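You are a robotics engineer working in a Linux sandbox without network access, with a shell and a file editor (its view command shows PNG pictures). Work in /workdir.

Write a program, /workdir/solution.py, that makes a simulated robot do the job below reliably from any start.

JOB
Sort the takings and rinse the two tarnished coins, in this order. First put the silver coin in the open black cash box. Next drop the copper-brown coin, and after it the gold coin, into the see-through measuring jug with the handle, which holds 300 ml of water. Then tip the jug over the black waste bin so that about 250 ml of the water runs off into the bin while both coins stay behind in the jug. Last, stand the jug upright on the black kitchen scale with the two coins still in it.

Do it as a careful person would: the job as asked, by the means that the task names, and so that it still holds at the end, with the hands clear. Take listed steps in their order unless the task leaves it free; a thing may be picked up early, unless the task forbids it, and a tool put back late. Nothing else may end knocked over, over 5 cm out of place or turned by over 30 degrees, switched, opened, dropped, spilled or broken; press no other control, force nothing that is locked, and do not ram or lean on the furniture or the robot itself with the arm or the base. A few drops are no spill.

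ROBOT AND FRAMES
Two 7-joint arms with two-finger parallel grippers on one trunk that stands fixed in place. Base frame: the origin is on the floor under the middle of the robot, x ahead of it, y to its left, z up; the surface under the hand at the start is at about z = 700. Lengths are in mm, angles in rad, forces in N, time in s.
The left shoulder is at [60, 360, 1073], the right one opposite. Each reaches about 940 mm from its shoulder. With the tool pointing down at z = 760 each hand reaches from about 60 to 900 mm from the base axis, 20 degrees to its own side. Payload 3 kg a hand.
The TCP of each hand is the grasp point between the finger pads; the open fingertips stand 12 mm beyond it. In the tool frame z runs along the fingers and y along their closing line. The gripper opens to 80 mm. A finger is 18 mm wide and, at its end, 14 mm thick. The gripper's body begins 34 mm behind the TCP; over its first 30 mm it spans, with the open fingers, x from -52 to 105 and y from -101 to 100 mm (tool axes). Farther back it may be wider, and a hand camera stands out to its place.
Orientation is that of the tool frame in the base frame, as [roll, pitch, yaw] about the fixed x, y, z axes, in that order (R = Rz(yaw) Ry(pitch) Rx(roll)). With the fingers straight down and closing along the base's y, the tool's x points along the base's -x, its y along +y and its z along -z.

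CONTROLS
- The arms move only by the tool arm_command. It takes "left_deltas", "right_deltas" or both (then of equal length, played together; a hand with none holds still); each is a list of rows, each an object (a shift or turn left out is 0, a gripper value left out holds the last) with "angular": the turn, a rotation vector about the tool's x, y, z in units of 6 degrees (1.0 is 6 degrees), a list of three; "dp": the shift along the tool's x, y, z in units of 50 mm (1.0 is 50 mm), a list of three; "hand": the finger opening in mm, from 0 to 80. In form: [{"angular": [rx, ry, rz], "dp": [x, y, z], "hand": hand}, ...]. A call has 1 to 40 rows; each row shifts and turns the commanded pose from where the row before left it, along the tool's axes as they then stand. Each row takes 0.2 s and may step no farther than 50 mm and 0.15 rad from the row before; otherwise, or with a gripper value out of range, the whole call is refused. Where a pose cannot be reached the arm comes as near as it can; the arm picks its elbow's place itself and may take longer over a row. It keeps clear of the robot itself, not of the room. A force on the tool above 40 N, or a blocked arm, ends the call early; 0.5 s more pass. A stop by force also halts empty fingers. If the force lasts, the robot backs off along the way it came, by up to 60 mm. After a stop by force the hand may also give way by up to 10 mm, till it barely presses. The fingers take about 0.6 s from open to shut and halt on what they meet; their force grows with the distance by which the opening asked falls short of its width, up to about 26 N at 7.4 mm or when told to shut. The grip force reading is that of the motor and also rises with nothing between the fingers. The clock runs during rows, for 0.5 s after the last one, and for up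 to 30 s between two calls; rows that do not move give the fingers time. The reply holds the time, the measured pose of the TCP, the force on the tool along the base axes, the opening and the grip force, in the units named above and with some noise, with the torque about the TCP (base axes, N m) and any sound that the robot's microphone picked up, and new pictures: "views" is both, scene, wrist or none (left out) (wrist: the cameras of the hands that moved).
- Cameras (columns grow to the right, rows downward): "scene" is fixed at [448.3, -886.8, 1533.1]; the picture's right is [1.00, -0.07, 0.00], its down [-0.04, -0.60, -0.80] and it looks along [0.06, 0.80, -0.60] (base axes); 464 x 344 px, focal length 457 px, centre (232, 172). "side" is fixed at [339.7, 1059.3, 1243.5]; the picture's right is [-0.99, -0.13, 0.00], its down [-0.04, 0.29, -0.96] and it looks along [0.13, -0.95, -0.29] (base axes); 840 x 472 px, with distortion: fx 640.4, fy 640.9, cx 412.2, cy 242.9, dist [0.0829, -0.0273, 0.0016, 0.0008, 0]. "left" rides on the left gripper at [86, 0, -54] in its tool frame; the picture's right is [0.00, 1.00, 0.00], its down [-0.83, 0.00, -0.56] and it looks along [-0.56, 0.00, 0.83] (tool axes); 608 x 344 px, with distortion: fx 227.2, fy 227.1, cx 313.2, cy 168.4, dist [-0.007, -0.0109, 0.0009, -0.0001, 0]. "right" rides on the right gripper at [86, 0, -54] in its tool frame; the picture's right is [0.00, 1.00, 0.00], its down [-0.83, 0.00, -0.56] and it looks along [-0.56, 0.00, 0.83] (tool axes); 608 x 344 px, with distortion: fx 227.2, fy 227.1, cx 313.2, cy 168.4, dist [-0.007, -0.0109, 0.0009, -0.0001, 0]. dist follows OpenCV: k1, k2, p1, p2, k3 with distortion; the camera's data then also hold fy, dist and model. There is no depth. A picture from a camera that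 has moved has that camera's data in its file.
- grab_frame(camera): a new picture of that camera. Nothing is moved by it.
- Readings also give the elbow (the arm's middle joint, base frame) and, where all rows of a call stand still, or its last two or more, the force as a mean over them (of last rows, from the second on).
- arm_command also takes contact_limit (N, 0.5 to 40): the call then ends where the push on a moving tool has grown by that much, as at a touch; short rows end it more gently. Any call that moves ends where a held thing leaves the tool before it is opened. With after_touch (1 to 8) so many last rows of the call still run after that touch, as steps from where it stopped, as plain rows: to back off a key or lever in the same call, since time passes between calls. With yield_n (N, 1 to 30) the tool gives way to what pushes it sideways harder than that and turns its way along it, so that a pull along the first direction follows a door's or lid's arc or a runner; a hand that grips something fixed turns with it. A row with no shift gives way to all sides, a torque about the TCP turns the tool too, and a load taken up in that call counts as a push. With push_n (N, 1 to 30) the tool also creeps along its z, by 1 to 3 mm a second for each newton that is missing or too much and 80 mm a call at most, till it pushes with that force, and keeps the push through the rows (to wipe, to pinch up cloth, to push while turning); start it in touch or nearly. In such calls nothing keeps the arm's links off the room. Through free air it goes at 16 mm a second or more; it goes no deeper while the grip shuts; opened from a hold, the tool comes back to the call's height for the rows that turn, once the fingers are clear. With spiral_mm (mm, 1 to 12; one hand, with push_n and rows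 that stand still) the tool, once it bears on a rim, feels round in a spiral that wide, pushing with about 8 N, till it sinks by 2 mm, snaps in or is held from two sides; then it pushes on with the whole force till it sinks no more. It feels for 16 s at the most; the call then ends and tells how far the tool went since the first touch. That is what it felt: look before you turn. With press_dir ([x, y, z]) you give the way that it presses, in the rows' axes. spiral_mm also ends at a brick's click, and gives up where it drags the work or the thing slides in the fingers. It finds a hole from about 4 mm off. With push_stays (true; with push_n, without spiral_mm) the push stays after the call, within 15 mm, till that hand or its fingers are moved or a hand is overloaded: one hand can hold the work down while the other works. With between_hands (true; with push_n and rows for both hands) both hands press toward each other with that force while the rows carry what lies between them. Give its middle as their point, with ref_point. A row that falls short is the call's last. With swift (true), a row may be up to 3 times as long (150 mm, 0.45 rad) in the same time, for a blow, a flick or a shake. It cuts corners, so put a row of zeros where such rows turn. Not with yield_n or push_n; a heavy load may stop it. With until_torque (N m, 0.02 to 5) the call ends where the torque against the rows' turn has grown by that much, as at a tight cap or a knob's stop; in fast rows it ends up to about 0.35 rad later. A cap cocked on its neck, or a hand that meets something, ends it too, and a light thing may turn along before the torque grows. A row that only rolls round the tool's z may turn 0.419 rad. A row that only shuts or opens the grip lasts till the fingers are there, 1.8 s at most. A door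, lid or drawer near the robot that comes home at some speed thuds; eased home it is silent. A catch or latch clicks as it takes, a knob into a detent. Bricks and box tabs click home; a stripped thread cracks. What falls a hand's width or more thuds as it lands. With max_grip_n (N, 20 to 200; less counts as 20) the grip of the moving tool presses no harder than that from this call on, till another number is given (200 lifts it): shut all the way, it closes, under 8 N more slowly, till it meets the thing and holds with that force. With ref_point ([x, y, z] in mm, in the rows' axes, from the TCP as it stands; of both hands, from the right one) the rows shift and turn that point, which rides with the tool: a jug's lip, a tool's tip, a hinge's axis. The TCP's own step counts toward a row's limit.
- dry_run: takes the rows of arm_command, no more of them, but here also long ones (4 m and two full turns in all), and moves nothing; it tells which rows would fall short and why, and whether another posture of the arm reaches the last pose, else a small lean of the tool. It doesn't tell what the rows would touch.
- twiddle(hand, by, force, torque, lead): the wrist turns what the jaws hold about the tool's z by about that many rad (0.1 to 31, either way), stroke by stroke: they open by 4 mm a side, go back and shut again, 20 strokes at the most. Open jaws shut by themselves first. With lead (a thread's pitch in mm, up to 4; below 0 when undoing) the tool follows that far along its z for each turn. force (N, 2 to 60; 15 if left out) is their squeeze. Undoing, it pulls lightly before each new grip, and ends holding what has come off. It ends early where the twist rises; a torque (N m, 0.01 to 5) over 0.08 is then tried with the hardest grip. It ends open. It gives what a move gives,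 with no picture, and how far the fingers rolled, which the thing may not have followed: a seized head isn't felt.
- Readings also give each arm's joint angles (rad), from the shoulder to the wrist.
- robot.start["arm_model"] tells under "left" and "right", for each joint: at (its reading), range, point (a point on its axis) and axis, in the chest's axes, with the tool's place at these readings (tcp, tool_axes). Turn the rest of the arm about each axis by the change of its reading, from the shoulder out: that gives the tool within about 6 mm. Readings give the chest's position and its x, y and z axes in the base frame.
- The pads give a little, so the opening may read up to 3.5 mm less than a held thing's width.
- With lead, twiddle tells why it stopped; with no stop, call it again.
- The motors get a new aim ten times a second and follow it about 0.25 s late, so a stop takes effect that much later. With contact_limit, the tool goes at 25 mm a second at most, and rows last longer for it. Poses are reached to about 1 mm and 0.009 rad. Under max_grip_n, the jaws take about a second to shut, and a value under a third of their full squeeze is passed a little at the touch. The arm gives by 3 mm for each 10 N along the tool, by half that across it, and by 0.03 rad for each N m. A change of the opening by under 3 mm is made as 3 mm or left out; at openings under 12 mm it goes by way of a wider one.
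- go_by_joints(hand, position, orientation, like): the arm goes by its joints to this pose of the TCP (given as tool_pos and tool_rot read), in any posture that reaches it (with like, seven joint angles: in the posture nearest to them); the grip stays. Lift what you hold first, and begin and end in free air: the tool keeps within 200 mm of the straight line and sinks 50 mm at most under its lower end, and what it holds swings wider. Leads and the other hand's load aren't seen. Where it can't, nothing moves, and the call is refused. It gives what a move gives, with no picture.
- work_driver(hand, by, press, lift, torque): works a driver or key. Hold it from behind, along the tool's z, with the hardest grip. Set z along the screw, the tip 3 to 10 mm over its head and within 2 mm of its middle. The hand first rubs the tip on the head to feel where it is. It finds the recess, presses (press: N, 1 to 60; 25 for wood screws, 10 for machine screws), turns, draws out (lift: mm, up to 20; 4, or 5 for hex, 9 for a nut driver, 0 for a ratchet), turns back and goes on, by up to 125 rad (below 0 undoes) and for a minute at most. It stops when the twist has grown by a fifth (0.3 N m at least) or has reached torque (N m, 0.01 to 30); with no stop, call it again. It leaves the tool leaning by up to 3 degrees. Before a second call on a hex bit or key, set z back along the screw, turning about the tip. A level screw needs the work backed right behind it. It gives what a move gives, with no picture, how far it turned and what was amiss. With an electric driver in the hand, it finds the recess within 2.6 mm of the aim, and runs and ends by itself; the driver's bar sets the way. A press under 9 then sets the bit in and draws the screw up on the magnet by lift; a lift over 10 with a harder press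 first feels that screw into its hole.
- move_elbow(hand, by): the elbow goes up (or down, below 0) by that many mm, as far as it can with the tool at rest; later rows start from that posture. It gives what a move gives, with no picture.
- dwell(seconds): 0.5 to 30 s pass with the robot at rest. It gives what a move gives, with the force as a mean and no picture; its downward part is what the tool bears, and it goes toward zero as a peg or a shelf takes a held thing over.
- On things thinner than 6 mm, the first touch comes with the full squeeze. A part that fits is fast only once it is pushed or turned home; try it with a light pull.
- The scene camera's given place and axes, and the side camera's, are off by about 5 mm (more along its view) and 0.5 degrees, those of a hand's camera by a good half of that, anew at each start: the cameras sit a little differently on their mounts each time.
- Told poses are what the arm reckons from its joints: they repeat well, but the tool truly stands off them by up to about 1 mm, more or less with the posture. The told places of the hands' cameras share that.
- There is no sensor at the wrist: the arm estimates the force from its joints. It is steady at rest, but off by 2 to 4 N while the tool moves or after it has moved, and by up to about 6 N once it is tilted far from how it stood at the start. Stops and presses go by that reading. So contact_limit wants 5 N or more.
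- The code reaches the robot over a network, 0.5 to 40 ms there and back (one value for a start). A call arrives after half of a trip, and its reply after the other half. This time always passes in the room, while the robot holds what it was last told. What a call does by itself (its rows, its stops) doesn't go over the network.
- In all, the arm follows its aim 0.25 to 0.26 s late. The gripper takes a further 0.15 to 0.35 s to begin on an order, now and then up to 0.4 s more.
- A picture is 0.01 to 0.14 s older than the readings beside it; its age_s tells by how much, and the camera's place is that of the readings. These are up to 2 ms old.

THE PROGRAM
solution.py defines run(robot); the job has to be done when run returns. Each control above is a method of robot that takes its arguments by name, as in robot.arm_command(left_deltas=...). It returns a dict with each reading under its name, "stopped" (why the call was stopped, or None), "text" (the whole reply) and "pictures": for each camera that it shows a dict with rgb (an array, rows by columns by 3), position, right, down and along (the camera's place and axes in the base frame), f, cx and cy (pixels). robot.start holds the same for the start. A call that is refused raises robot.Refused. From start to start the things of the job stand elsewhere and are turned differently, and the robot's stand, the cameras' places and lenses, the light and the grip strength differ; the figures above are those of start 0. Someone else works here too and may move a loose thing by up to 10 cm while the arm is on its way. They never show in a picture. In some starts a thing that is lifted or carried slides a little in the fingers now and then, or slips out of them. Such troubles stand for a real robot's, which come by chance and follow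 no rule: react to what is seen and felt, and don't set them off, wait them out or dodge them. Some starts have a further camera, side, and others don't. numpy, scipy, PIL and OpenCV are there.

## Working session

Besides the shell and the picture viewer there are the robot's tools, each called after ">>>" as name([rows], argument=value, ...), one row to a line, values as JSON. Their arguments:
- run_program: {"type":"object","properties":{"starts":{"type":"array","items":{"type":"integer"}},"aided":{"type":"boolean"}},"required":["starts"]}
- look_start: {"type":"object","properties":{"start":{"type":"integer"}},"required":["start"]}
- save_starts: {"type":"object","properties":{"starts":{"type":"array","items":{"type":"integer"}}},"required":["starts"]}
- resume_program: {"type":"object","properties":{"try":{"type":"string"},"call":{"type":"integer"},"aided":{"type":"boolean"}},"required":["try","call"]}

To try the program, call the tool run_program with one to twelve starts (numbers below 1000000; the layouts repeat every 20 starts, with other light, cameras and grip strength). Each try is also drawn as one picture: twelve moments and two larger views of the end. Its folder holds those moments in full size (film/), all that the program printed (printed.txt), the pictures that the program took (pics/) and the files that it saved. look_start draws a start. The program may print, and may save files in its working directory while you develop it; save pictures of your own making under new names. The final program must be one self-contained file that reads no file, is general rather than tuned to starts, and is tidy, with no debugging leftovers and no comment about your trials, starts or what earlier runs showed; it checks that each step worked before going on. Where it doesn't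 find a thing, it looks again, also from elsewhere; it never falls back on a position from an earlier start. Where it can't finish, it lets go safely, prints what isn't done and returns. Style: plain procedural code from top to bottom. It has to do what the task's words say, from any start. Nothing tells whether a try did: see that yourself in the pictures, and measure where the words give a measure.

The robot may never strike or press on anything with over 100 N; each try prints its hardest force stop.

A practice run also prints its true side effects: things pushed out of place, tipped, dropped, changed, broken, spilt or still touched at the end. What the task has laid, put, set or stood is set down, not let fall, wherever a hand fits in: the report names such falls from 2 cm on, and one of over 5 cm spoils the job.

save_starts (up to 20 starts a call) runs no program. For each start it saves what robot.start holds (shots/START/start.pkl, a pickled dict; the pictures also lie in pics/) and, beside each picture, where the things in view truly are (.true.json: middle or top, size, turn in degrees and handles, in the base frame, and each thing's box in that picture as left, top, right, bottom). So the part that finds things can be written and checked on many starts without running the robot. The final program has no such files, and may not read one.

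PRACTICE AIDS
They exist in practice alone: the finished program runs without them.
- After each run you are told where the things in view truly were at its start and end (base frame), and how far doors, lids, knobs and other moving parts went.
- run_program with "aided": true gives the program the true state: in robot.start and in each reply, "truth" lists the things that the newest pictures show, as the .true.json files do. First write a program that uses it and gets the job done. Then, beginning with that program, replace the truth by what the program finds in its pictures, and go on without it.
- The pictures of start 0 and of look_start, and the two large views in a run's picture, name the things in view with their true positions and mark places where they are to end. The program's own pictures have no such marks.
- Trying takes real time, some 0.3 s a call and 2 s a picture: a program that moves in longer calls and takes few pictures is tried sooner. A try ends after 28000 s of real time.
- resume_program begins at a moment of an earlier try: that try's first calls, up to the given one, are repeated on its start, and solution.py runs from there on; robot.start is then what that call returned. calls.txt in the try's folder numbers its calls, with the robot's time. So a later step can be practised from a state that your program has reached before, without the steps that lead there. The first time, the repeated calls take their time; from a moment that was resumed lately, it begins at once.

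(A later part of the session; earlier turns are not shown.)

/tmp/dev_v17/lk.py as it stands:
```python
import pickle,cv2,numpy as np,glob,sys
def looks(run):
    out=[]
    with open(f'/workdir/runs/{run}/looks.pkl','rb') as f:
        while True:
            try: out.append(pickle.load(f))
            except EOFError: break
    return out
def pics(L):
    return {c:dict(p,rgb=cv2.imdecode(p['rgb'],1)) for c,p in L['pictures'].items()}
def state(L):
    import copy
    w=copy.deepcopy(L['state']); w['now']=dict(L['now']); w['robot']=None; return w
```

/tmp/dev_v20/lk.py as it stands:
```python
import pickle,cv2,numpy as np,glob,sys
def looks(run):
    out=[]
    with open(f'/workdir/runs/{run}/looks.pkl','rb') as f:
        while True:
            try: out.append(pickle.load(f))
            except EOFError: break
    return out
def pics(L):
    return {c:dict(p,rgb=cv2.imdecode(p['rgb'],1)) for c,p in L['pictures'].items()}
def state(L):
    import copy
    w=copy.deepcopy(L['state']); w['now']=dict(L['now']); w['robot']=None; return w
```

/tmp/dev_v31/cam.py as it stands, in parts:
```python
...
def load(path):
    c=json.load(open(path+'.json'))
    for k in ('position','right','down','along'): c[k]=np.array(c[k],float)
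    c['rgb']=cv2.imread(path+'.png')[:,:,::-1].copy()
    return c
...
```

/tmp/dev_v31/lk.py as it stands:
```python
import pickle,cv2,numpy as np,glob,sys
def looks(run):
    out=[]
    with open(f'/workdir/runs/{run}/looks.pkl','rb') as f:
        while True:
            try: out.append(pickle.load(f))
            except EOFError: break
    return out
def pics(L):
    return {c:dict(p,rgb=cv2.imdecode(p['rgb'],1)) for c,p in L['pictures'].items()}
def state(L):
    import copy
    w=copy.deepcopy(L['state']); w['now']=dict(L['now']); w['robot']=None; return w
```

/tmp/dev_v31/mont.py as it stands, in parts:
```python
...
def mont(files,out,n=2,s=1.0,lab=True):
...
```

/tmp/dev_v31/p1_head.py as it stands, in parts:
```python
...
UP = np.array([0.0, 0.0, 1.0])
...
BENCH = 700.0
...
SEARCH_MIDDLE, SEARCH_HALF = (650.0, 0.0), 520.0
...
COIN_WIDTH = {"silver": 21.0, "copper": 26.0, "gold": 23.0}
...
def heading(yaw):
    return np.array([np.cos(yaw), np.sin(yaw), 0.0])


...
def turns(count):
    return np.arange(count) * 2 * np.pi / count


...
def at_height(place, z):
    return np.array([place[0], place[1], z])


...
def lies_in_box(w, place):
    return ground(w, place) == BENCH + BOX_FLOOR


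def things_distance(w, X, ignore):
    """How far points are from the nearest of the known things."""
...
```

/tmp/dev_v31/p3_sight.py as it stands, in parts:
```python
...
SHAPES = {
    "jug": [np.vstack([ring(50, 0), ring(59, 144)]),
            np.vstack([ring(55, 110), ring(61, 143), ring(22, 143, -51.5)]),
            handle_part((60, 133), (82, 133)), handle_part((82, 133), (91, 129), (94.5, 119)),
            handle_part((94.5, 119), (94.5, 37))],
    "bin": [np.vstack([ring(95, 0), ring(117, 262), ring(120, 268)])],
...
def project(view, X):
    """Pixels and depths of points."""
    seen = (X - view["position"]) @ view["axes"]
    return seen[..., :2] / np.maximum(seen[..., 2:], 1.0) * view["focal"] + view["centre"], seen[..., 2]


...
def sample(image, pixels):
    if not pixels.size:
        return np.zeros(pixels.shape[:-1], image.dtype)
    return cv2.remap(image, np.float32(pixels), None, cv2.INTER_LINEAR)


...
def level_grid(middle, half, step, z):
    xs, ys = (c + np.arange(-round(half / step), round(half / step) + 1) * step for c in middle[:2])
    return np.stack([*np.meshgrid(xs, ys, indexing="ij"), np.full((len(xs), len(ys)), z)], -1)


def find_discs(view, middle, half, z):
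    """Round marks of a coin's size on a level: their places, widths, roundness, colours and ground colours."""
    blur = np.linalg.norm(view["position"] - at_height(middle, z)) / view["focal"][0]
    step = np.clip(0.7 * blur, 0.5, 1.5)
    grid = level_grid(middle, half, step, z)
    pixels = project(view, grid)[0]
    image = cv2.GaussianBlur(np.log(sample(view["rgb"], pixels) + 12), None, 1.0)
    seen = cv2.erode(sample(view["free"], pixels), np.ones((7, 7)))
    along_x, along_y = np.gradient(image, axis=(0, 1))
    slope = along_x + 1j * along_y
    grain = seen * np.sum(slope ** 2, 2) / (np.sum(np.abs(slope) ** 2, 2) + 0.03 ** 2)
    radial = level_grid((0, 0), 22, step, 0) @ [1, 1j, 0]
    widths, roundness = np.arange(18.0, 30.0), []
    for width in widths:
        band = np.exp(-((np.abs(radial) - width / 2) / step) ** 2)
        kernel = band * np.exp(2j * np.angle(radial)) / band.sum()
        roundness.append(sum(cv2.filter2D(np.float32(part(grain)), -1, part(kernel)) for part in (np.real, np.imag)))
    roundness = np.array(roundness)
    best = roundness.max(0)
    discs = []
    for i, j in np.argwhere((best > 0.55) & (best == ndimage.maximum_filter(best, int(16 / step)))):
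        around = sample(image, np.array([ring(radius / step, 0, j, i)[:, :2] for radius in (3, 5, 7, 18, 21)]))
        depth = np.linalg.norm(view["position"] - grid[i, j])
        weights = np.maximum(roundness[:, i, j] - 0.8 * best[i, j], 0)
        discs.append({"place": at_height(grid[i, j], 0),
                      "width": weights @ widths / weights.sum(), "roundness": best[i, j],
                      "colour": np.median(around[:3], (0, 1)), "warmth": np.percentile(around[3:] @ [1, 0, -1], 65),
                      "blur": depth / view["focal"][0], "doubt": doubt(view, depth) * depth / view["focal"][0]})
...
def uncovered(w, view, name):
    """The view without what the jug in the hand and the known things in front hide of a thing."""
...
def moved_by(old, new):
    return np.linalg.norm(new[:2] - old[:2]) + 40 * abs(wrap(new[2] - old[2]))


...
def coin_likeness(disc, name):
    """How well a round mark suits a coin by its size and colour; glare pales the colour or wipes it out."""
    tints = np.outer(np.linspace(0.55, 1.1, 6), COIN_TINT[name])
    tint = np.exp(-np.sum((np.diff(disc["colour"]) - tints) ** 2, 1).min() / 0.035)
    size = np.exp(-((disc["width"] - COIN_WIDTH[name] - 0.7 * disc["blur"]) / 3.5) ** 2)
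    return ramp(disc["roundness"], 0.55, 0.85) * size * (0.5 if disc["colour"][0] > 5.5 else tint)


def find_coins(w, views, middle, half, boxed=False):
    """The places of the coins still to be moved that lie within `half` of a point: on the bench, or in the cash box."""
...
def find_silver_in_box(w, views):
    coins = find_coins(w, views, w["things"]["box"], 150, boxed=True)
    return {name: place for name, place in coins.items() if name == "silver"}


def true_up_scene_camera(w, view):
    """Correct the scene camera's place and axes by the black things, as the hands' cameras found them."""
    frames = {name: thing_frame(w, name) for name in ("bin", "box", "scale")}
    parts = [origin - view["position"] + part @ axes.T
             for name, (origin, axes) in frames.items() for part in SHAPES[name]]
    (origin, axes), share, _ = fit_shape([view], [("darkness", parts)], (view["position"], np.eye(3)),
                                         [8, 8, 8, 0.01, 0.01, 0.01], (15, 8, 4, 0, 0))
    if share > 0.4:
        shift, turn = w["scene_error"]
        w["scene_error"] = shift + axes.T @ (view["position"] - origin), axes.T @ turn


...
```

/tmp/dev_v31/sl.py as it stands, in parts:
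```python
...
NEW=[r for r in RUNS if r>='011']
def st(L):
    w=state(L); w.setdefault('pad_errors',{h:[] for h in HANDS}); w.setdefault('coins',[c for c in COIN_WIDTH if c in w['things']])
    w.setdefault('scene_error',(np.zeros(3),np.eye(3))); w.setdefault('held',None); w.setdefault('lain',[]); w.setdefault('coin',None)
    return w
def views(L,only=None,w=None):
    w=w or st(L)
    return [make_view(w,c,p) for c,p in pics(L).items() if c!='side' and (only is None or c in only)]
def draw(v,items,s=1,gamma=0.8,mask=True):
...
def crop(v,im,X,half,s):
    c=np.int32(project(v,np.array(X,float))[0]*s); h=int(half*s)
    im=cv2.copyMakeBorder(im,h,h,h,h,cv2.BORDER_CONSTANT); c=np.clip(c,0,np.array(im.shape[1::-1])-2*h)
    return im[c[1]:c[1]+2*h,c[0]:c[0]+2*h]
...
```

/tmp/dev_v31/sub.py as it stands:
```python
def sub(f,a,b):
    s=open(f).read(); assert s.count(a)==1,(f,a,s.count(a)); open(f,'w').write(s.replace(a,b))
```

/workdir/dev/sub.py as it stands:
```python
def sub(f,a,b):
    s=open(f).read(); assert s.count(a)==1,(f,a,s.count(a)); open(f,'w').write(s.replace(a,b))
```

View /workdir/v/a.png

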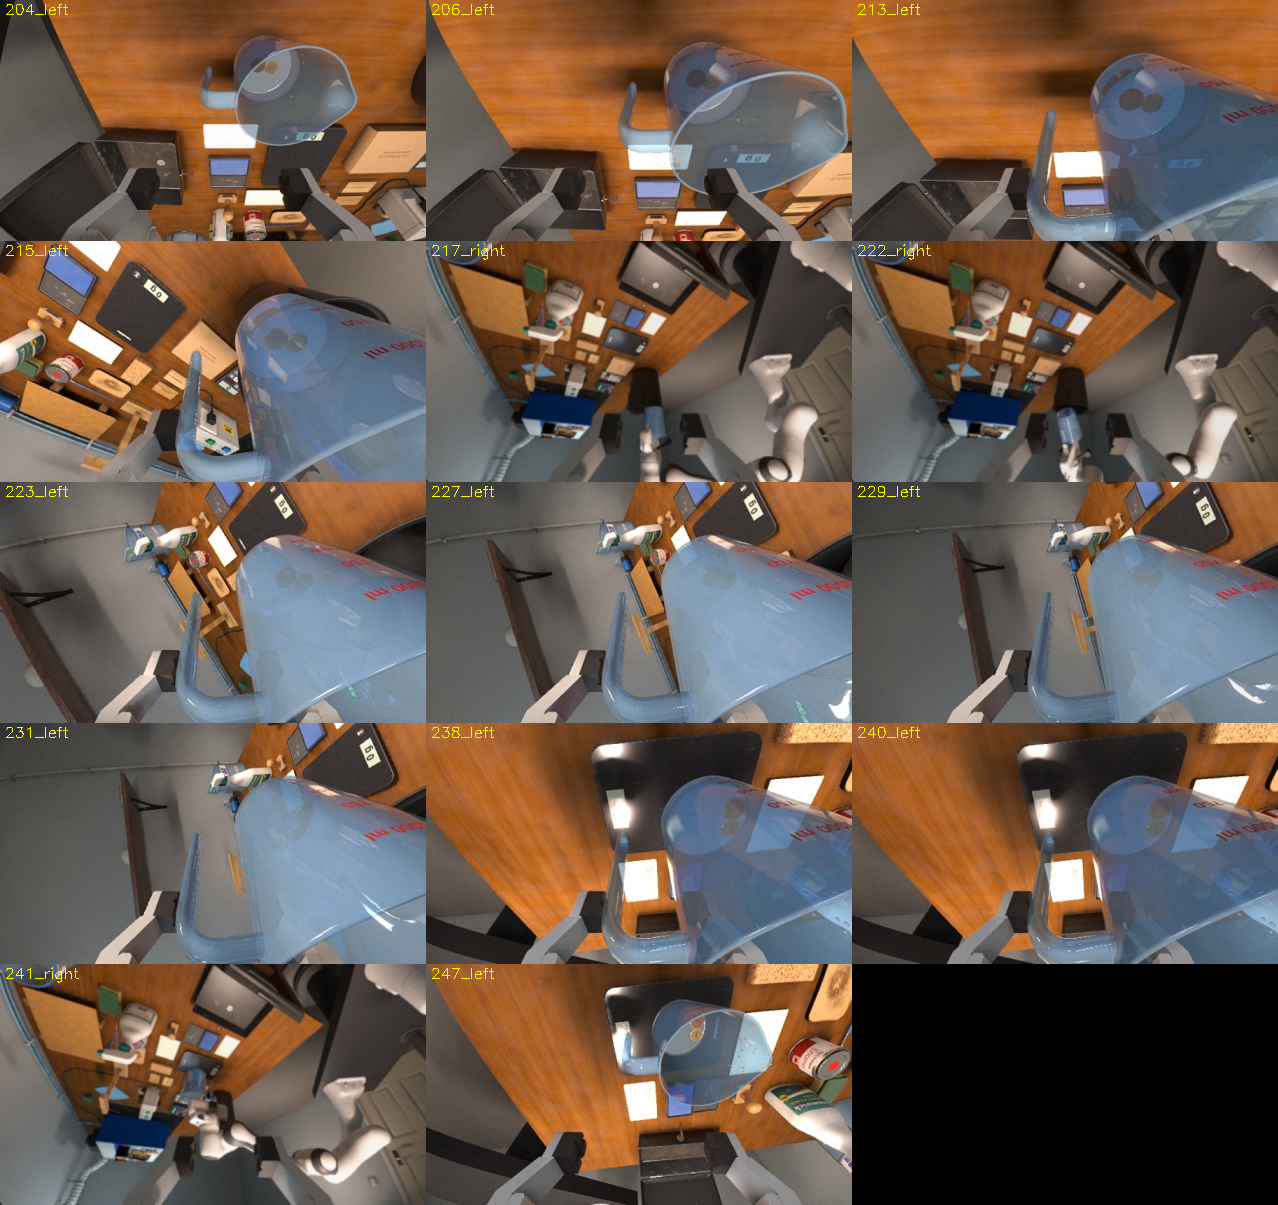

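```bash
cd /workdir/dev; grep SURVEY ../runs/034_start128/trace.txt ../runs/035_start131/trace.txt | cut -c1-500; cat > k1.py <<'E'
from sl import *
run=sys.argv[1]; Ls=looks(run); w=st(Ls[-1]); tr=Ls[-1]['truth']; print({k:np.round(v) for k,v in tr.items()}, Ls[-1]['raw']['copper'])
ims=[]
for L in Ls:
    wl=st(L); wl['pad_errors']=w['pad_errors']
    for v in views(L,w=wl):
        u=uncovered(w,v,'bench'); X=at_height(tr['copper'],BENCH+2)
        px,d=project(u,X)
        if not(d>0 and 0<px[0]<u['rgb'].shape[1] and 0<px[1]<u['rgb'].shape[0]): continue
        ds=[d for d in find_discs(u,X,60,BENCH+2) if moved_by(d['place'],tr['copper'])<15]
        d2=[d for d in find_discs(v,X,60,BENCH+2) if moved_by(d['place'],tr['copper'])<15]
        f=lambda ds:[(round(float(d['roundness']),2),round(d['width']),np.round(np.diff(d['colour']),2).tolist(),round(float(d['colour'][0]),1),round(float(coin_likeness(d,'copper')),2),round(d['warmth'],2)) for d in ds]
        print(len(ims),v['camera'],round(d),f(ds),'|',f(d2))
        ims.append(crop(u,draw(u,[],4),X,25,4)); cv2.putText(ims[-1],str(len(ims)-1),(4,14),0,0.5,(0,255,255),1)
mont(ims,'/workdir/v/a.png',6)
E
python3 k1.py 034_start128; cp ../v/a.png ../v/b.png; python3 k1.py 035_start131
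```

```text
../runs/034_start128/trace.txt:  SURVEY missing ['copper'] ['copper e77.1 y0 BAD', 'bin e0.4 y0', 'jug e1.5 y0', 'scale e3.2 y-1', 'box e2.3 y-1', 'gold e1.4 y0'] {'copper': [450.0, -150.0, 0.0], 'bin': [510.16, 349.64, 0.0], 'jug': [525.04, -60.78, 1.14], 'scale': [780.61, 81.9, 4.7], 'box': [661.31, -250.71, 3.13], 'gold': [404.13, 148.89, 0.0]}
../runs/034_start128/trace.txt:  SURVEY missing ['copper'] ['copper e77.1 y0 BAD', 'bin e0.6 y0', 'jug e0.8 y0', 'scale e2.3 y-0', 'box e1.9 y-1', 'gold e1.4 y0'] {'copper': [450.0, -150.0, 0.0], 'bin': [510.51, 349.61, 0.0], 'jug': [524.57, -61.27, 1.14], 'scale': [780.13, 80.9, 4.7], 'box': [661.2, -251.08, 3.12], 'gold': [404.13, 148.89, 0.0]}
../runs/034_start128/trace.txt:  SURVEY missing ['copper'] ['copper e77.1 y0 BAD', 'bin e0.7 y0', 'jug e0.9 y0', 'scale e2.3 y-0', 'box e0.3 y-1', 'gold e1.4 y0'] {'copper': [450.0, -150.0, 0.0], 'bin': [510.71, 349.76, 0.0], 'jug': [524.73, -61.28, 1.14], 'scale': [780.1, 80.98, 4.7], 'box': [661.33, -253.03, 3.13], 'gold': [404.13, 148.89, 0.0]}
../runs/035_start131/trace.txt:  SURVEY missing ['copper'] ['copper e97.1 y0 BAD', 'bin e1.7 y0', 'jug e0.6 y-0', 'scale e2.9 y1', 'box e0.6 y0', 'gold e1.8 y0'] {'copper': [450.0, -150.0, 0.0], 'bin': [819.54, 309.31, 0.0], 'jug': [543.46, 21.3, -2.36], 'scale': [816.06, -69.0, 3.94], 'box': [546.4, -348.9, 2.29], 'gold': [603.5, 243.0, 0.0]}
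../runs/035_start131/trace.txt:  SURVEY missing ['copper'] ['copper e97.1 y0 BAD', 'bin e1.5 y0', 'jug e0.7 y-0', 'scale e2.3 y0', 'box e1.1 y-0', 'gold e1.0 y0'] {'copper': [450.0, -150.0, 0.0], 'bin': [819.56, 309.56, 0.0], 'jug': [543.37, 21.21, -2.36], 'scale': [816.76, -68.42, -2.35], 'box': [545.9, -349.05, 2.28], 'gold': [605.0, 243.0, 0.0]}
../runs/035_start131/trace.txt:  SURVEY missing ['copper'] ['copper e97.1 y0 BAD', 'bin e0.9 y0', 'jug e0.6 y-0', 'scale e2.3 y0', 'box e1.9 y0', 'gold e1.0 y0'] {'copper': [450.0, -150.0, 0.0], 'bin': [819.74, 310.16, 0.0], 'jug': [543.45, 21.08, -2.36], 'scale': [816.72, -68.61, 3.93], 'box': [545.25, -349.75, 2.29], 'gold': [605.0, 243.0, 0.0]}
{'silver': array([ 593., -216.,    0.]), 'box': array([ 661., -253.,    3.]), 'copper': array([ 525., -168.,    0.]), 'jug': array([524., -62.,   1.]), 'gold': array([405., 150.,   0.]), 'bin': array([510., 350.,   0.]), 'scale': array([778.,  80.,  -2.])} {'name': 'coin', 'centre': [525.0, -168.0, 701.0], 'size': [26.0, 26.0, 2.0], 'yaw': 107.0, 'tilt': 0, 'foot_top_z': [700.0, 702.0], 'when': 169.0}
{'silver': array([ 562., -327.,    0.]), 'box': array([ 547., -349.,    2.]), 'copper': array([403., -65.,   0.]), 'jug': array([544.,  21.,  -2.]), 'gold': array([605., 244.,   0.]), 'bin': array([820., 311.,   0.]), 'scale': array([819., -69.,  -2.])} {'name': 'coin', 'centre': [403.0, -65.0, 713.0], 'size': [26.0, 26.0, 2.0], 'yaw': 51.0, 'tilt': 90, 'foot_top_z': [698.0, 728.0], 'when': 170.7}Traceback (most recent call last):
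  File "/workdir/dev/k1.py", line 13, in <module>
    print(len(ims),v['camera'],round(d),f(ds),'|',f(d2))
                               ~~~~~^^^
TypeError: type numpy.ndarray doesn't define __round__ method
Traceback (most recent call last):
  File "/workdir/dev/k1.py", line 13, in <module>
    print(len(ims),v['camera'],round(d),f(ds),'|',f(d2))
                               ~~~~~^^^
TypeError: type numpy.ndarray doesn't define __round__ method
```

View /workdir/v/b.png

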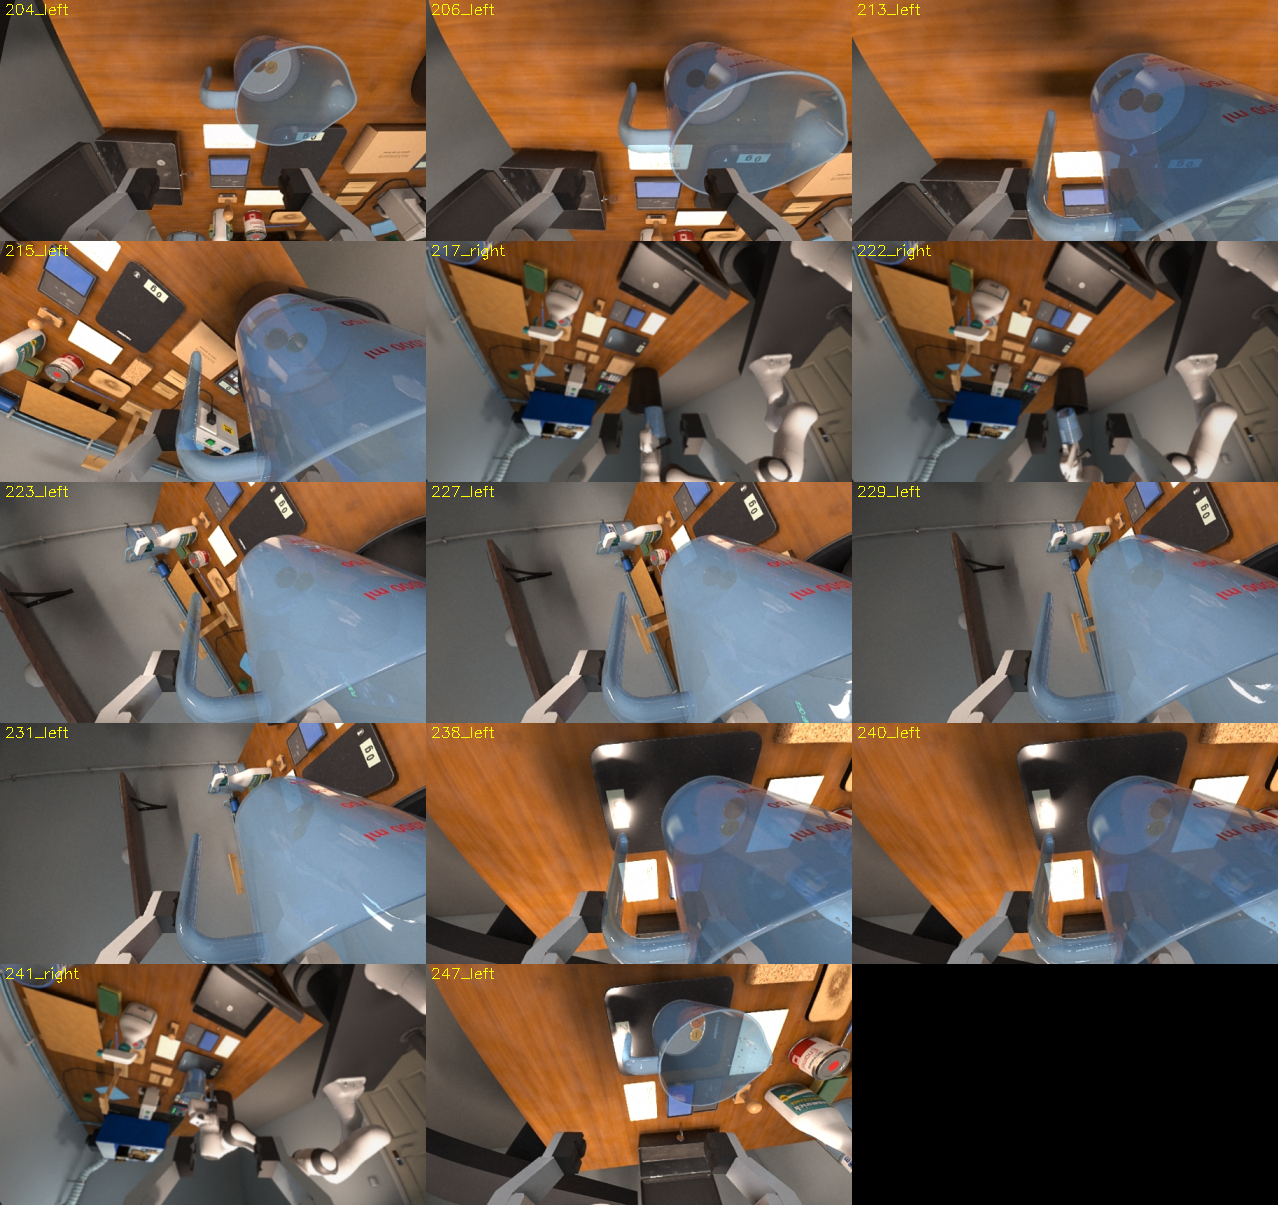

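View /workdir/v/a.png

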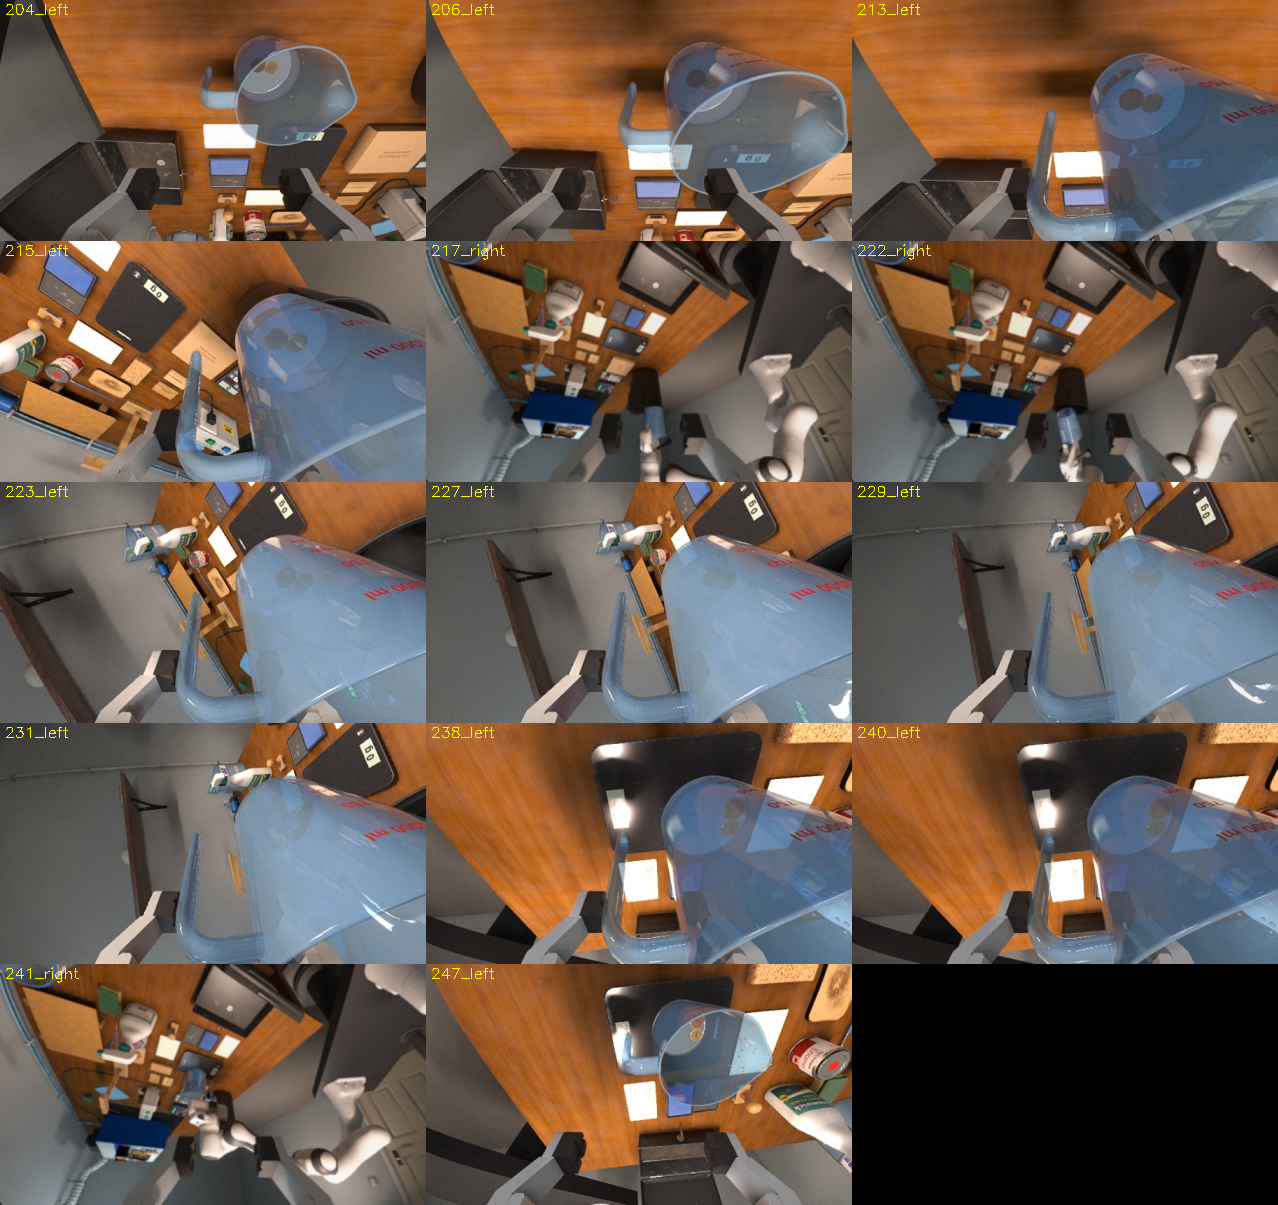

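```bash
cd /workdir/dev; sed -i "s/v\['camera'\],round(d),/v['camera'],int(d),/" k1.py; python3 k1.py 034_start128 | tail -n +2; cp ../v/a.png ../v/b.png; python3 k1.py 035_start131 | tail -n +2; python3 - <<'E'
import cv2,numpy as np
a,b=cv2.imread('/workdir/v/b.png'),cv2.imread('/workdir/v/a.png'); cv2.imwrite('/workdir/v/c.png',np.vstack([a,b]))
E
```

```text
0 scene 898 [] | []
1 left 343 [(0.6, 26, [-0.5400000214576721, -0.5699999928474426], 5.3, 0.12, np.float64(1.18))] | [(0.84, 28, [-0.5400000214576721, -0.5699999928474426], 5.3, 0.72, np.float64(1.18))]
2 right 731 [] | [(0.89, 27, [-0.4300000071525574, -0.4099999964237213], 5.4, 0.83, np.float64(1.14))]
3 left 584 [] | []
4 left 498 [] | [(0.62, 27, [0.019999999552965164, 0.029999999329447746], 4.6, 0.0, np.float64(-0.07))]
5 right 594 [(0.62, 26, [-0.4300000071525574, -0.4300000071525574], 5.5, 0.19, np.float64(1.08))] | [(0.92, 27, [-0.4399999976158142, -0.44999998807907104], 5.5, 0.94, np.float64(1.08))]
6 right 489 [] | [(0.89, 25, [-0.0, -0.019999999552965164], 5.6, 0.24, np.float64(1.05))]
7 left 624 [] | []
8 left 501 [] | [(0.62, 27, [-0.03999999910593033, -0.0], 4.8, 0.01, np.float64(-0.01))]
9 right 532 [(0.56, 27, [-0.5099999904632568, -0.5099999904632568], 5.4, 0.04, np.float64(1.18))] | [(0.9, 28, [-0.5099999904632568, -0.5], 5.4, 0.99, np.float64(1.18))]
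10 right 409 [] | [(0.98, 25, [-0.0, -0.009999999776482582], 5.6, 0.3, np.float64(1.02))]
11 left 434 [(0.57, 27, [-0.5400000214576721, -0.5400000214576721], 5.4, 0.05, np.float64(1.15))] | [(0.85, 27, [-0.5400000214576721, -0.5400000214576721], 5.4, 0.89, np.float64(1.15))]
12 left 682 [] | []
13 right 538 [] | [(0.86, 28, [-0.550000011920929, -0.5699999928474426], 5.4, 0.76, np.float64(1.17))]
14 right 546 [] | [(0.65, 27, [-0.5099999904632568, -0.44999998807907104], 5.3, 0.29, np.float64(1.11))]
0 scene 1127 [] | []
1 left 878 [] | []
2 right 341 [(0.63, 25, [-0.7599999904632568, -0.9100000262260437], 4.4, 0.0, np.float64(1.23))] | [(0.63, 25, [-0.7599999904632568, -0.9100000262260437], 4.4, 0.0, np.float64(1.23))]
3 left 543 [] | []
4 right 553 [] | []
5 left 532 [] | []
6 left 425 [] | []
7 right 498 [] | []
8 right 391 [] | []
9 left 396 [] | []
10 left 606 [] | []
11 right 437 [] | []
12 right 556 [(0.64, 22, [-0.7400000095367432, -1.0299999713897705], 4.6, 0.0, np.float64(1.25))] | [(0.64, 22, [-0.7400000095367432, -1.0299999713897705], 4.6, 0.0, np.float64(1.25))]
```

View /workdir/v/c.png

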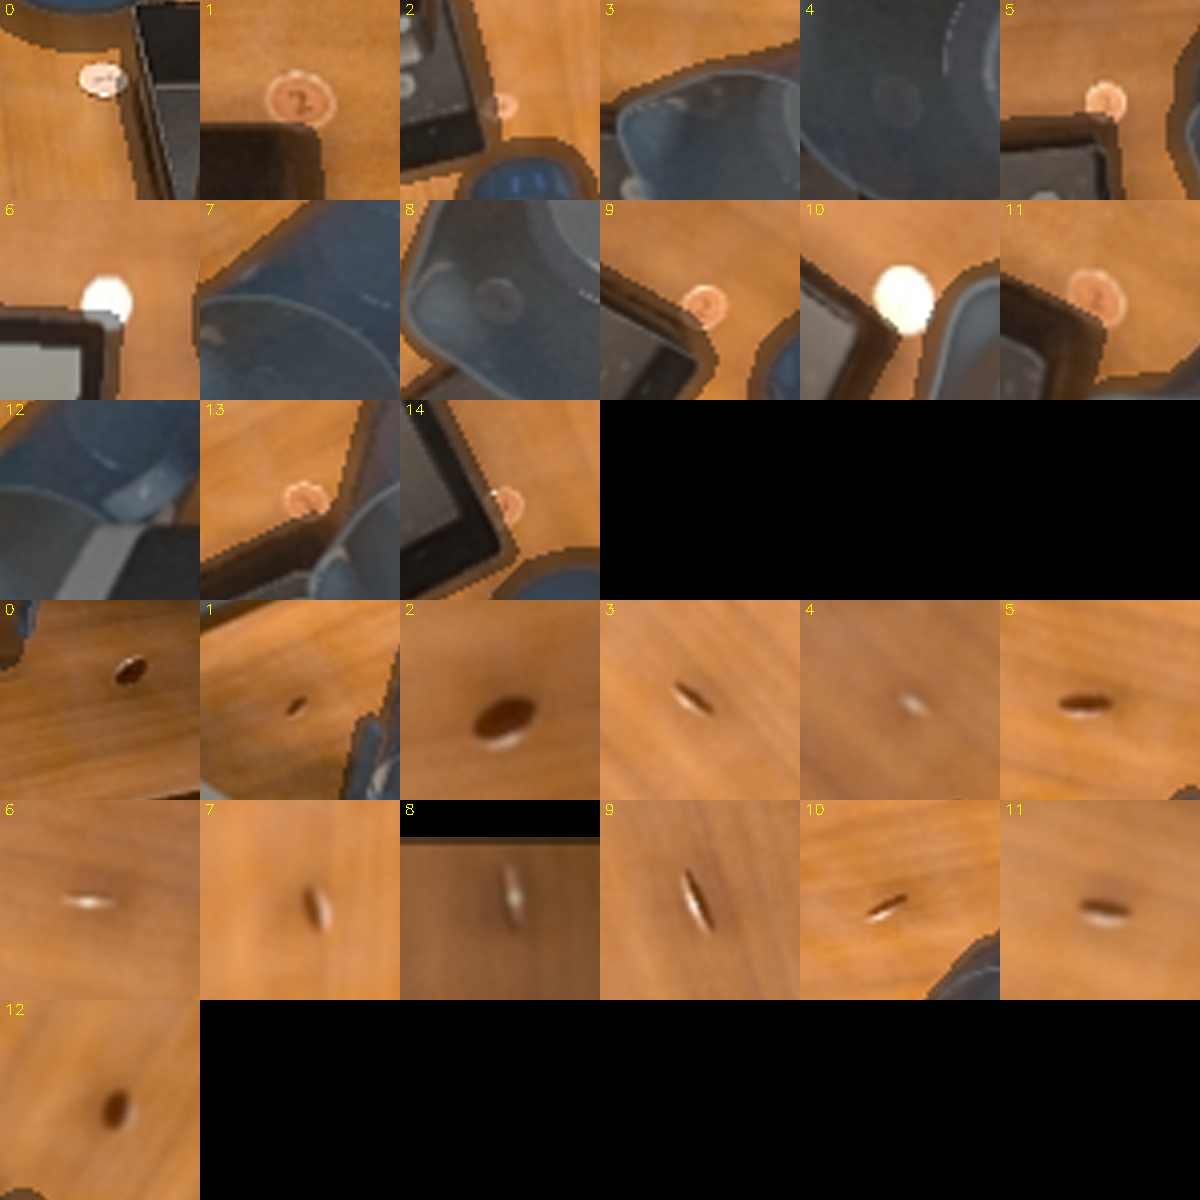

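```bash
cd /workdir/dev; nproc; cat > k2.py <<'E'
"""All logged coin looks: does find_coins give the truth?  k2.py tag"""
from sl import *
import pickle
from multiprocessing import Pool
cv2.setNumThreads(1)
def job(run):
    Ls=looks(run); out=[]; acc=[]
    for i,L in enumerate(Ls):
        w=st(L)
        if L['tag']=='survey':
            if 'scene' in L['pictures']: acc=[]
            acc.append(L)
            if len(acc) in (5,9,13):
                nxt=next((M for M in Ls[i+1:] if 'box' in M['state']['things']),None)
                if nxt is None: continue
                w2=st(nxt); w2['things']={k:v for k,v in w2['things'].items() if k in SHAPES}|{k:v for k,v in w['things'].items() if k in COIN_WIDTH}; w2['coins']=w['coins']; w2['held']=None
                V=sum([views(M) for M in acc],[]); r=find_coins(w2,V,SEARCH_MIDDLE,SEARCH_HALF)
                for n in w['coins']:
                    t=L['truth'].get(n)
                    if t is not None and L['raw'][n]['centre'][2]<703: out.append((run,i,'survey',n,moved_by(r[n],t) if n in r else -1))
        elif L['name'] in COIN_WIDTH and L['name'] in w['things'] and L['name'] in L['truth']:
            n=L['name']; t=L['truth'][n]; raw=L['raw'][n]; V=views(L); old=w['things'][n]
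            fresh=abs(raw['when']-L['now']['time_s'])<0.5
            if L['tag']=='check_place':
                r=find_coins(w,V,old,125,lies_in_box(w,old)); kind='check'
            else:
                r=find_silver_in_box(w,V) if n=='silver' else {}
                r=r or find_coins(w,V,old,250); kind='arr'
            injug=moved_by(at_height(w['things']['jug'],0),t)<50 or raw['centre'][2]>730
            e=moved_by(r[n],t) if n in r else -1
            if injug or not fresh: out.append((run,i,kind+'_hidden',n,e))
            else: out.append((run,i,kind,n,e))
    return out
if __name__=='__main__':
    R=sum(Pool(int(os.cpu_count())).map(job,NEW,1),[]); pickle.dump(R,open(f'/tmp/k2_{sys.argv[1]}.pkl','wb'))
    for kind in sorted({r[2] for r in R}):
        E=np.array([r[4] for r in R if r[2]==kind]); print(kind,len(E),'none',(E<0).sum(),'wrong',(E>12).sum(),'mean',E[(E>=0)&(E<12)].mean().round(2) if ((E>=0)&(E<12)).any() else None)
    if len(sys.argv)>2:
        O=pickle.load(open(f'/tmp/k2_{sys.argv[2]}.pkl','rb')); O={o[:4]:o[4] for o in O}; c=lambda e:'none' if e<0 else 'WRONG' if e>12 else 'ok'
        for r in R:
            if r[:4] in O and c(O[r[:4]])!=c(r[4]): print(r[:4],c(O[r[:4]]),'->',c(r[4]),round(r[4]))
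E
time OMP_NUM_THREADS=1 python3 k2.py old
```

```text
2
arr 42 none 0 wrong 0 mean 1.1
arr_hidden 71 none 67 wrong 4 mean None
check 289 none 5 wrong 1 mean 1.34
check_hidden 12 none 0 wrong 8 mean 1.93
survey 141 none 3 wrong 0 mean 2.48
real	3m21.741s
user	6m23.729s
sys	0m7.961s
```

```bash
cd /workdir/dev; python3 - <<'E'
import pickle
from lk import *
R=pickle.load(open('/tmp/k2_old.pkl','rb'))
for r in R:
    if (r[4]>12) or (r[4]<0 and 'hidden' not in r[2]):
        L=looks(r[0])[r[1]]; raw=L['raw'][r[3]]
        print(r[:4],round(r[4]),raw['centre'],raw['tilt'],round(raw['when']-L['now']['time_s'],1),np.round(L['state']['things'].get(r[3],0)))
E
grep -n "seen" p3_sight.py
```

```text
('011_start42', 18, 'arr_hidden', 'gold') 92 [656.0, 313.0, 746.0] 0 -4.6 [659. 313.   0.]
('011_start42', 20, 'check_hidden', 'gold') 93 [656.0, 313.0, 746.0] 0 -8.2 [678. 223.   0.]
('011_start42', 21, 'check_hidden', 'gold') 92 [656.0, 313.0, 746.0] 0 -10.2 [679. 223.   0.]
('011_start50', 34, 'survey', 'gold') -1 [428.0, 253.0, 701.0] 0 0.0 [428. 251.   0.]
('013_start50', 7, 'check', 'silver') -1 [682.0, -327.0, 705.0] 180 0.0 [ 682. -328.    0.]
('013_start50', 15, 'check', 'silver') -1 [682.0, -327.0, 705.0] 180 0.0 [ 682. -328.    0.]
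('013_start50', 23, 'check', 'silver') -1 [682.0, -327.0, 705.0] 180 0.0 [ 681. -328.    0.]
('013_start50', 31, 'check', 'silver') -1 [682.0, -327.0, 705.0] 180 0.0 [ 681. -328.    0.]
('017_start65', 12, 'check', 'copper') 25 [291.0, -94.0, 701.0] 0 0.0 [340. -24.   0.]
('019_start79', 19, 'arr_hidden', 'gold') 185 [631.0, 332.0, 746.0] 0 -13.8 [607. 131.   0.]
('019_start79', 21, 'check_hidden', 'gold') 186 [631.0, 332.0, 746.0] 0 -24.5 [634. 147.   0.]
('019_start79', 22, 'check_hidden', 'gold') 186 [631.0, 332.0, 746.0] 0 -26.3 [633. 146.   0.]
('020_start78', 12, 'check', 'copper') -1 [408.0, -250.0, 701.0] 0 0.0 [ 393. -188.    0.]
('020_start82', 13, 'arr_hidden', 'copper') 36 [415.0, 53.0, 746.0] 0 -4.6 [419.  53.   0.]
('020_start82', 15, 'check_hidden', 'copper') 37 [415.0, 53.0, 746.0] 0 -8.9 [439.  80.   0.]
('020_start82', 16, 'check_hidden', 'copper') 38 [415.0, 53.0, 746.0] 0 -10.9 [441.  80.   0.]
('020_start90', 16, 'arr_hidden', 'silver') 30 [481.0, -302.0, 746.0] 179 -7.1 [ 512. -333.    0.]
('020_start90', 18, 'check_hidden', 'silver') 27 [481.0, -302.0, 746.0] 179 -13.8 [ 501. -324.    0.]
('020_start90', 19, 'check_hidden', 'silver') 27 [481.0, -302.0, 746.0] 179 -15.9 [ 499. -322.    0.]
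('034_start128', 4, 'survey', 'copper') -1 [525.0, -168.0, 701.0] 0 0.0 [ 450. -150.    0.]
('034_start128', 8, 'survey', 'copper') -1 [525.0, -168.0, 701.0] 0 0.0 [ 450. -150.    0.]
45:    seen = (X - view["position"]) @ view["axes"]
46:    return seen[..., :2] / np.maximum(seen[..., 2:], 1.0) * view["focal"] + view["centre"], seen[..., 2]
118:    """How far a hand's camera is off its told place, by where it has seen the empty finger pads so far."""
199:    seen = cv2.erode(sample(view["free"], pixels), np.ones((7, 7)))
202:    grain = seen * np.sum(slope ** 2, 2) / (np.sum(np.abs(slope) ** 2, 2) + 0.03 ** 2)
254:            seen = sample(view["free"], pixels)
255:            total, count = total + seen * np.log(sample(view[colour], pixels) + 0.05), count + seen
299:    """The place of the jug, box, bin or scale within `half` of a point; None if it is not seen there."""
322:    """The outline of the bench's wooden top, as far as it has been seen."""
325:    wood, seen = (sum(sample(view["free"] * view[key], project(view, grid)[0]) for view in views)
327:    top = grid[ndimage.binary_opening(wood > 0.7 * seen + 0.5, iterations=2), :2]
514:    raise Failed(f"the {name} coin slipped out of the fingers and is not to be seen")
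```

```bash
cd /workdir/dev; python3 - <<'E'
from sub import sub
f='p3_sight.py'
sub(f,"    seen = cv2.erode(sample(view[\"free\"], pixels), np.ones((7, 7)))\n","")
sub(f,"grain = seen * np.sum(slope ** 2, 2)","grain = np.sum(slope ** 2, 2)")
sub(f,"    best = roundness.max(0)\n","    best = roundness.max(0) * sample(view[\"free\"], pixels)\n")
E
time OMP_NUM_THREADS=1 python3 k2.py a old
```

```text
arr 42 none 0 wrong 0 mean 1.1
arr_hidden 71 none 67 wrong 4 mean None
check 289 none 4 wrong 1 mean 1.35
check_hidden 12 none 0 wrong 8 mean 1.93
survey 141 none 1 wrong 0 mean 2.46
('020_start78', 12, 'check', 'copper') none -> ok 6
('034_start128', 4, 'survey', 'copper') none -> ok 1
('034_start128', 8, 'survey', 'copper') none -> ok 1
real	3m28.688s
user	6m35.943s
sys	0m9.577s
```

```bash
cd /workdir/dev; python3 - <<'E'
from sub import sub
f='p3_sight.py'
sub(f,'''def true_up_scene_camera(w, view):''','''def find_marks(view, z):
    """Small lone marks on the wood, each as its points on a level."""
    grid = level_grid(SEARCH_MIDDLE, SEARCH_HALF, 1.5, z)
    pixels = project(view, grid)[0]
    image = sample(np.uint8(view["rgb"]), pixels)
    around = cv2.medianBlur(image, 41) + 12.0
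    plain = np.linalg.norm(np.log((image + 12.0) / around), axis=2) < 0.2
    plain &= (around[..., 0] > 2.1 * around[..., 2]) & (sample(view["free"], pixels) > 0)
    labels = ndimage.label(~ndimage.binary_opening(plain))[0]
    marks = [grid[area][labels[area] == i + 1] for i, area in enumerate(ndimage.find_objects(labels))]
    return [mark for mark in marks if 15 < len(mark) < 400]


def find_standing_coin(w, views, name):
    """The place of a coin that stands on its edge, with the yaw of its face; None if the views show none."""
    radius, yaws = COIN_WIDTH[name] / 2, turns(36)[:18]
    edgeways = np.array([heading(yaw + np.pi / 2)[:2] for yaw in yaws])
    middles, fits = [np.zeros(3)], [0 * yaws]
    for view in views:
        for mark in find_marks(uncovered(w, view, "bench"), BENCH + radius):
            ray = mark.mean(0) - view["position"]
            upright, blur = ray[:2] / ray[2], np.linalg.norm(ray) / view["focal"][0]
            expected = (edgeways[:, None] * edgeways[..., None] + np.outer(upright, upright)) / 4
            spread = (np.cov(mark[:, :2].T) - blur ** 2 * np.eye(2)) / radius ** 2
            middles.append(mark.mean(0))
            fits.append(np.exp(-np.sum((spread - expected) ** 2, (1, 2)) / 0.15 ** 2))
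    middles = np.array(middles)
    near = np.linalg.norm(middles[:, None] - middles, axis=2) < 8
    votes = near @ fits * (things_distance(w, middles * [1, 1, 0] + UP * BENCH, (name,)) > 0)[:, None]
    i, j = np.unravel_index(votes.argmax(), votes.shape)
    DBG.append((votes.max(), np.round(middles[i]), np.degrees(yaws[j]), near[i].sum(), np.round(np.array(fits)[near[i], j], 2)))
    return at_height(np.median(middles[near[i]], 0), yaws[j]) if votes[i, j] > 1.5 else None


def true_up_scene_camera(w, view):''')
E
cat > k3.py <<'E'
from sl import *
import sl
from multiprocessing import Pool
cv2.setNumThreads(1)
def job(run):
    Ls=looks(run); acc=[]; out=[]
    for i,L in enumerate(Ls):
        if L['tag']!='survey': continue
        if 'scene' in L['pictures']: acc=[]
        acc.append(L)
        if len(acc) in (5,9,13):
            nxt=next((M for M in Ls[i+1:] if 'box' in M['state']['things']),Ls[i])
            w=st(nxt); w['held']=None
            if 'box' not in w['things']: continue
            for c in COIN_WIDTH:
                if c in L['truth']: w['things'][c]=L['truth'][c]
            sl.DBG=[]; V=sum([views(M) for M in acc],[]); t0=time.time()
            stand=[c for c in COIN_WIDTH if c in L['raw'] and 45<L['raw'][c]['tilt']<135]
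            if stand: r=find_standing_coin(w,V,stand[0])
            else: w['things'].pop('silver',0) if False else 0; COIN_WIDTH['x']=23.; r=find_standing_coin(w,V,'x'); del COIN_WIDTH['x']
            d=sl.DBG[0]; out.append((run,len(acc),stand and L['raw'][stand[0]],d,r,time.time()-t0))
    return out
if __name__=='__main__':
    R=sum(Pool(2).map(job,sys.argv[1:] or NEW,1),[])
    for r in sorted(R,key=lambda r:-r[3][0])[:14]: print(r[0],r[1],r[2] and (r[2]['centre'],r[2]['yaw']),round(r[3][0],2),*r[3][1:],r[4],round(r[5],1))
E
time OMP_NUM_THREADS=1 python3 k3.py
```

```text
035_start131 13 ([403.0, -65.0, 713.0], 51.0) 3.6 [646. 301. 713.] 100.0 7 [0.25 0.09 0.83 0.21 0.99 0.76 0.48] [646.77 300.91   1.75] 1.5
034_start128 13 [] 2.68 [ 933. -213.  712.] 140.0 8 [0.08 0.58 0.54 0.18 0.06 0.82 0.   0.41] [ 933.52 -213.28    2.44] 1.7
033_start131 5 [] 2.59 [648. 302. 712.] 109.99999999999999 5 [0.87 0.11 0.33 0.66 0.63] [648.1  301.62   1.92] 1.1
017_start69 5 [] 2.5 [651. 300. 712.] 130.0 5 [0.91 0.2  0.92 0.43 0.04] [650.71 302.79   2.27] 0.8
035_start131 9 ([403.0, -65.0, 713.0], 51.0) 2.45 [646. 301. 713.] 109.99999999999999 5 [0.4  0.2  0.83 0.19 0.83] [647.64 300.91   1.92] 1.3
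021_start1 5 [] 2.38 [637. 146. 712.] 130.0 4 [0.36 0.59 0.94 0.49] [638.54 144.31   2.27] 1.1
034_start128 9 [] 2.34 [ 424. -123.  712.] 10.0 5 [0.13 0.63 0.86 0.05 0.66] [ 425.13 -119.88    0.17] 1.2
020_start77 5 [] 2.33 [713. 302. 712.] 130.0 5 [0.44 0.48 0.98 0.   0.43] [713.08 299.7    2.27] 0.8
033_start128 5 [] 2.31 [ 934. -208.  712.] 140.0 5 [0.18 0.57 0.15 0.68 0.73] [ 933.72 -211.93    2.44] 0.7
021_start22 5 [] 2.27 [716. 373. 712.] 100.0 5 [0.01 0.42 0.05 0.81 0.98] [715.   368.99   1.75] 0.7
011_start42 5 [] 2.25 [714. 297. 712.] 140.0 7 [0.5  0.01 0.7  0.76 0.25 0.   0.04] [714.4  296.98   2.44] 0.8
017_start65 5 [] 2.17 [ 721. -391.  712.] 80.0 3 [0.85 0.68 0.65] [ 720.89 -389.57    1.4 ] 0.7
017_start61 5 [] 2.17 [ 723. -385.  712.] 80.0 3 [0.9  0.57 0.7 ] [ 722.98 -385.9     1.4 ] 0.7
017_start71 5 [] 2.16 [650. 302. 712.] 149.99999999999997 6 [0.64 0.   0.78 0.67 0.   0.06] [648.23 303.88   2.62] 0.8
real	0m37.603s
user	1m6.505s
sys	0m6.111s
```

```bash
cd /workdir/dev; cat > k4.py <<'E'
from sl import *
Ls=looks('035_start131'); w=st(Ls[-1]); ims=[]
for X in ([403,-65,713],[646,301,713]):
  row=[]
  for L in Ls:
    for view in views(L):
        X=np.array(X,float); px,d=project(view,X)
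        if not(d>0 and 0<px[0]<view['rgb'].shape[1] and 0<px[1]<view['rgb'].shape[0]): continue
        grid = level_grid(X, 75, 1.5, 713); pixels = project(view, grid)[0]
        image = sample(np.uint8(view["rgb"]), pixels); around = cv2.medianBlur(image, 41) + 12.0
        odd=np.linalg.norm(np.log((image + 12.0) / around), axis=2)
        o=np.uint8(np.dstack([odd>0.2,odd>0.35,(around[..., 0] < 2.1 * around[..., 2])])*255)
        row.append(np.vstack([image[...,::-1],o]))
  ims+=row[:12]
mont(ims,'/workdir/v/a.png',12)
E
python3 k4.py
```

```text
(no output)
```

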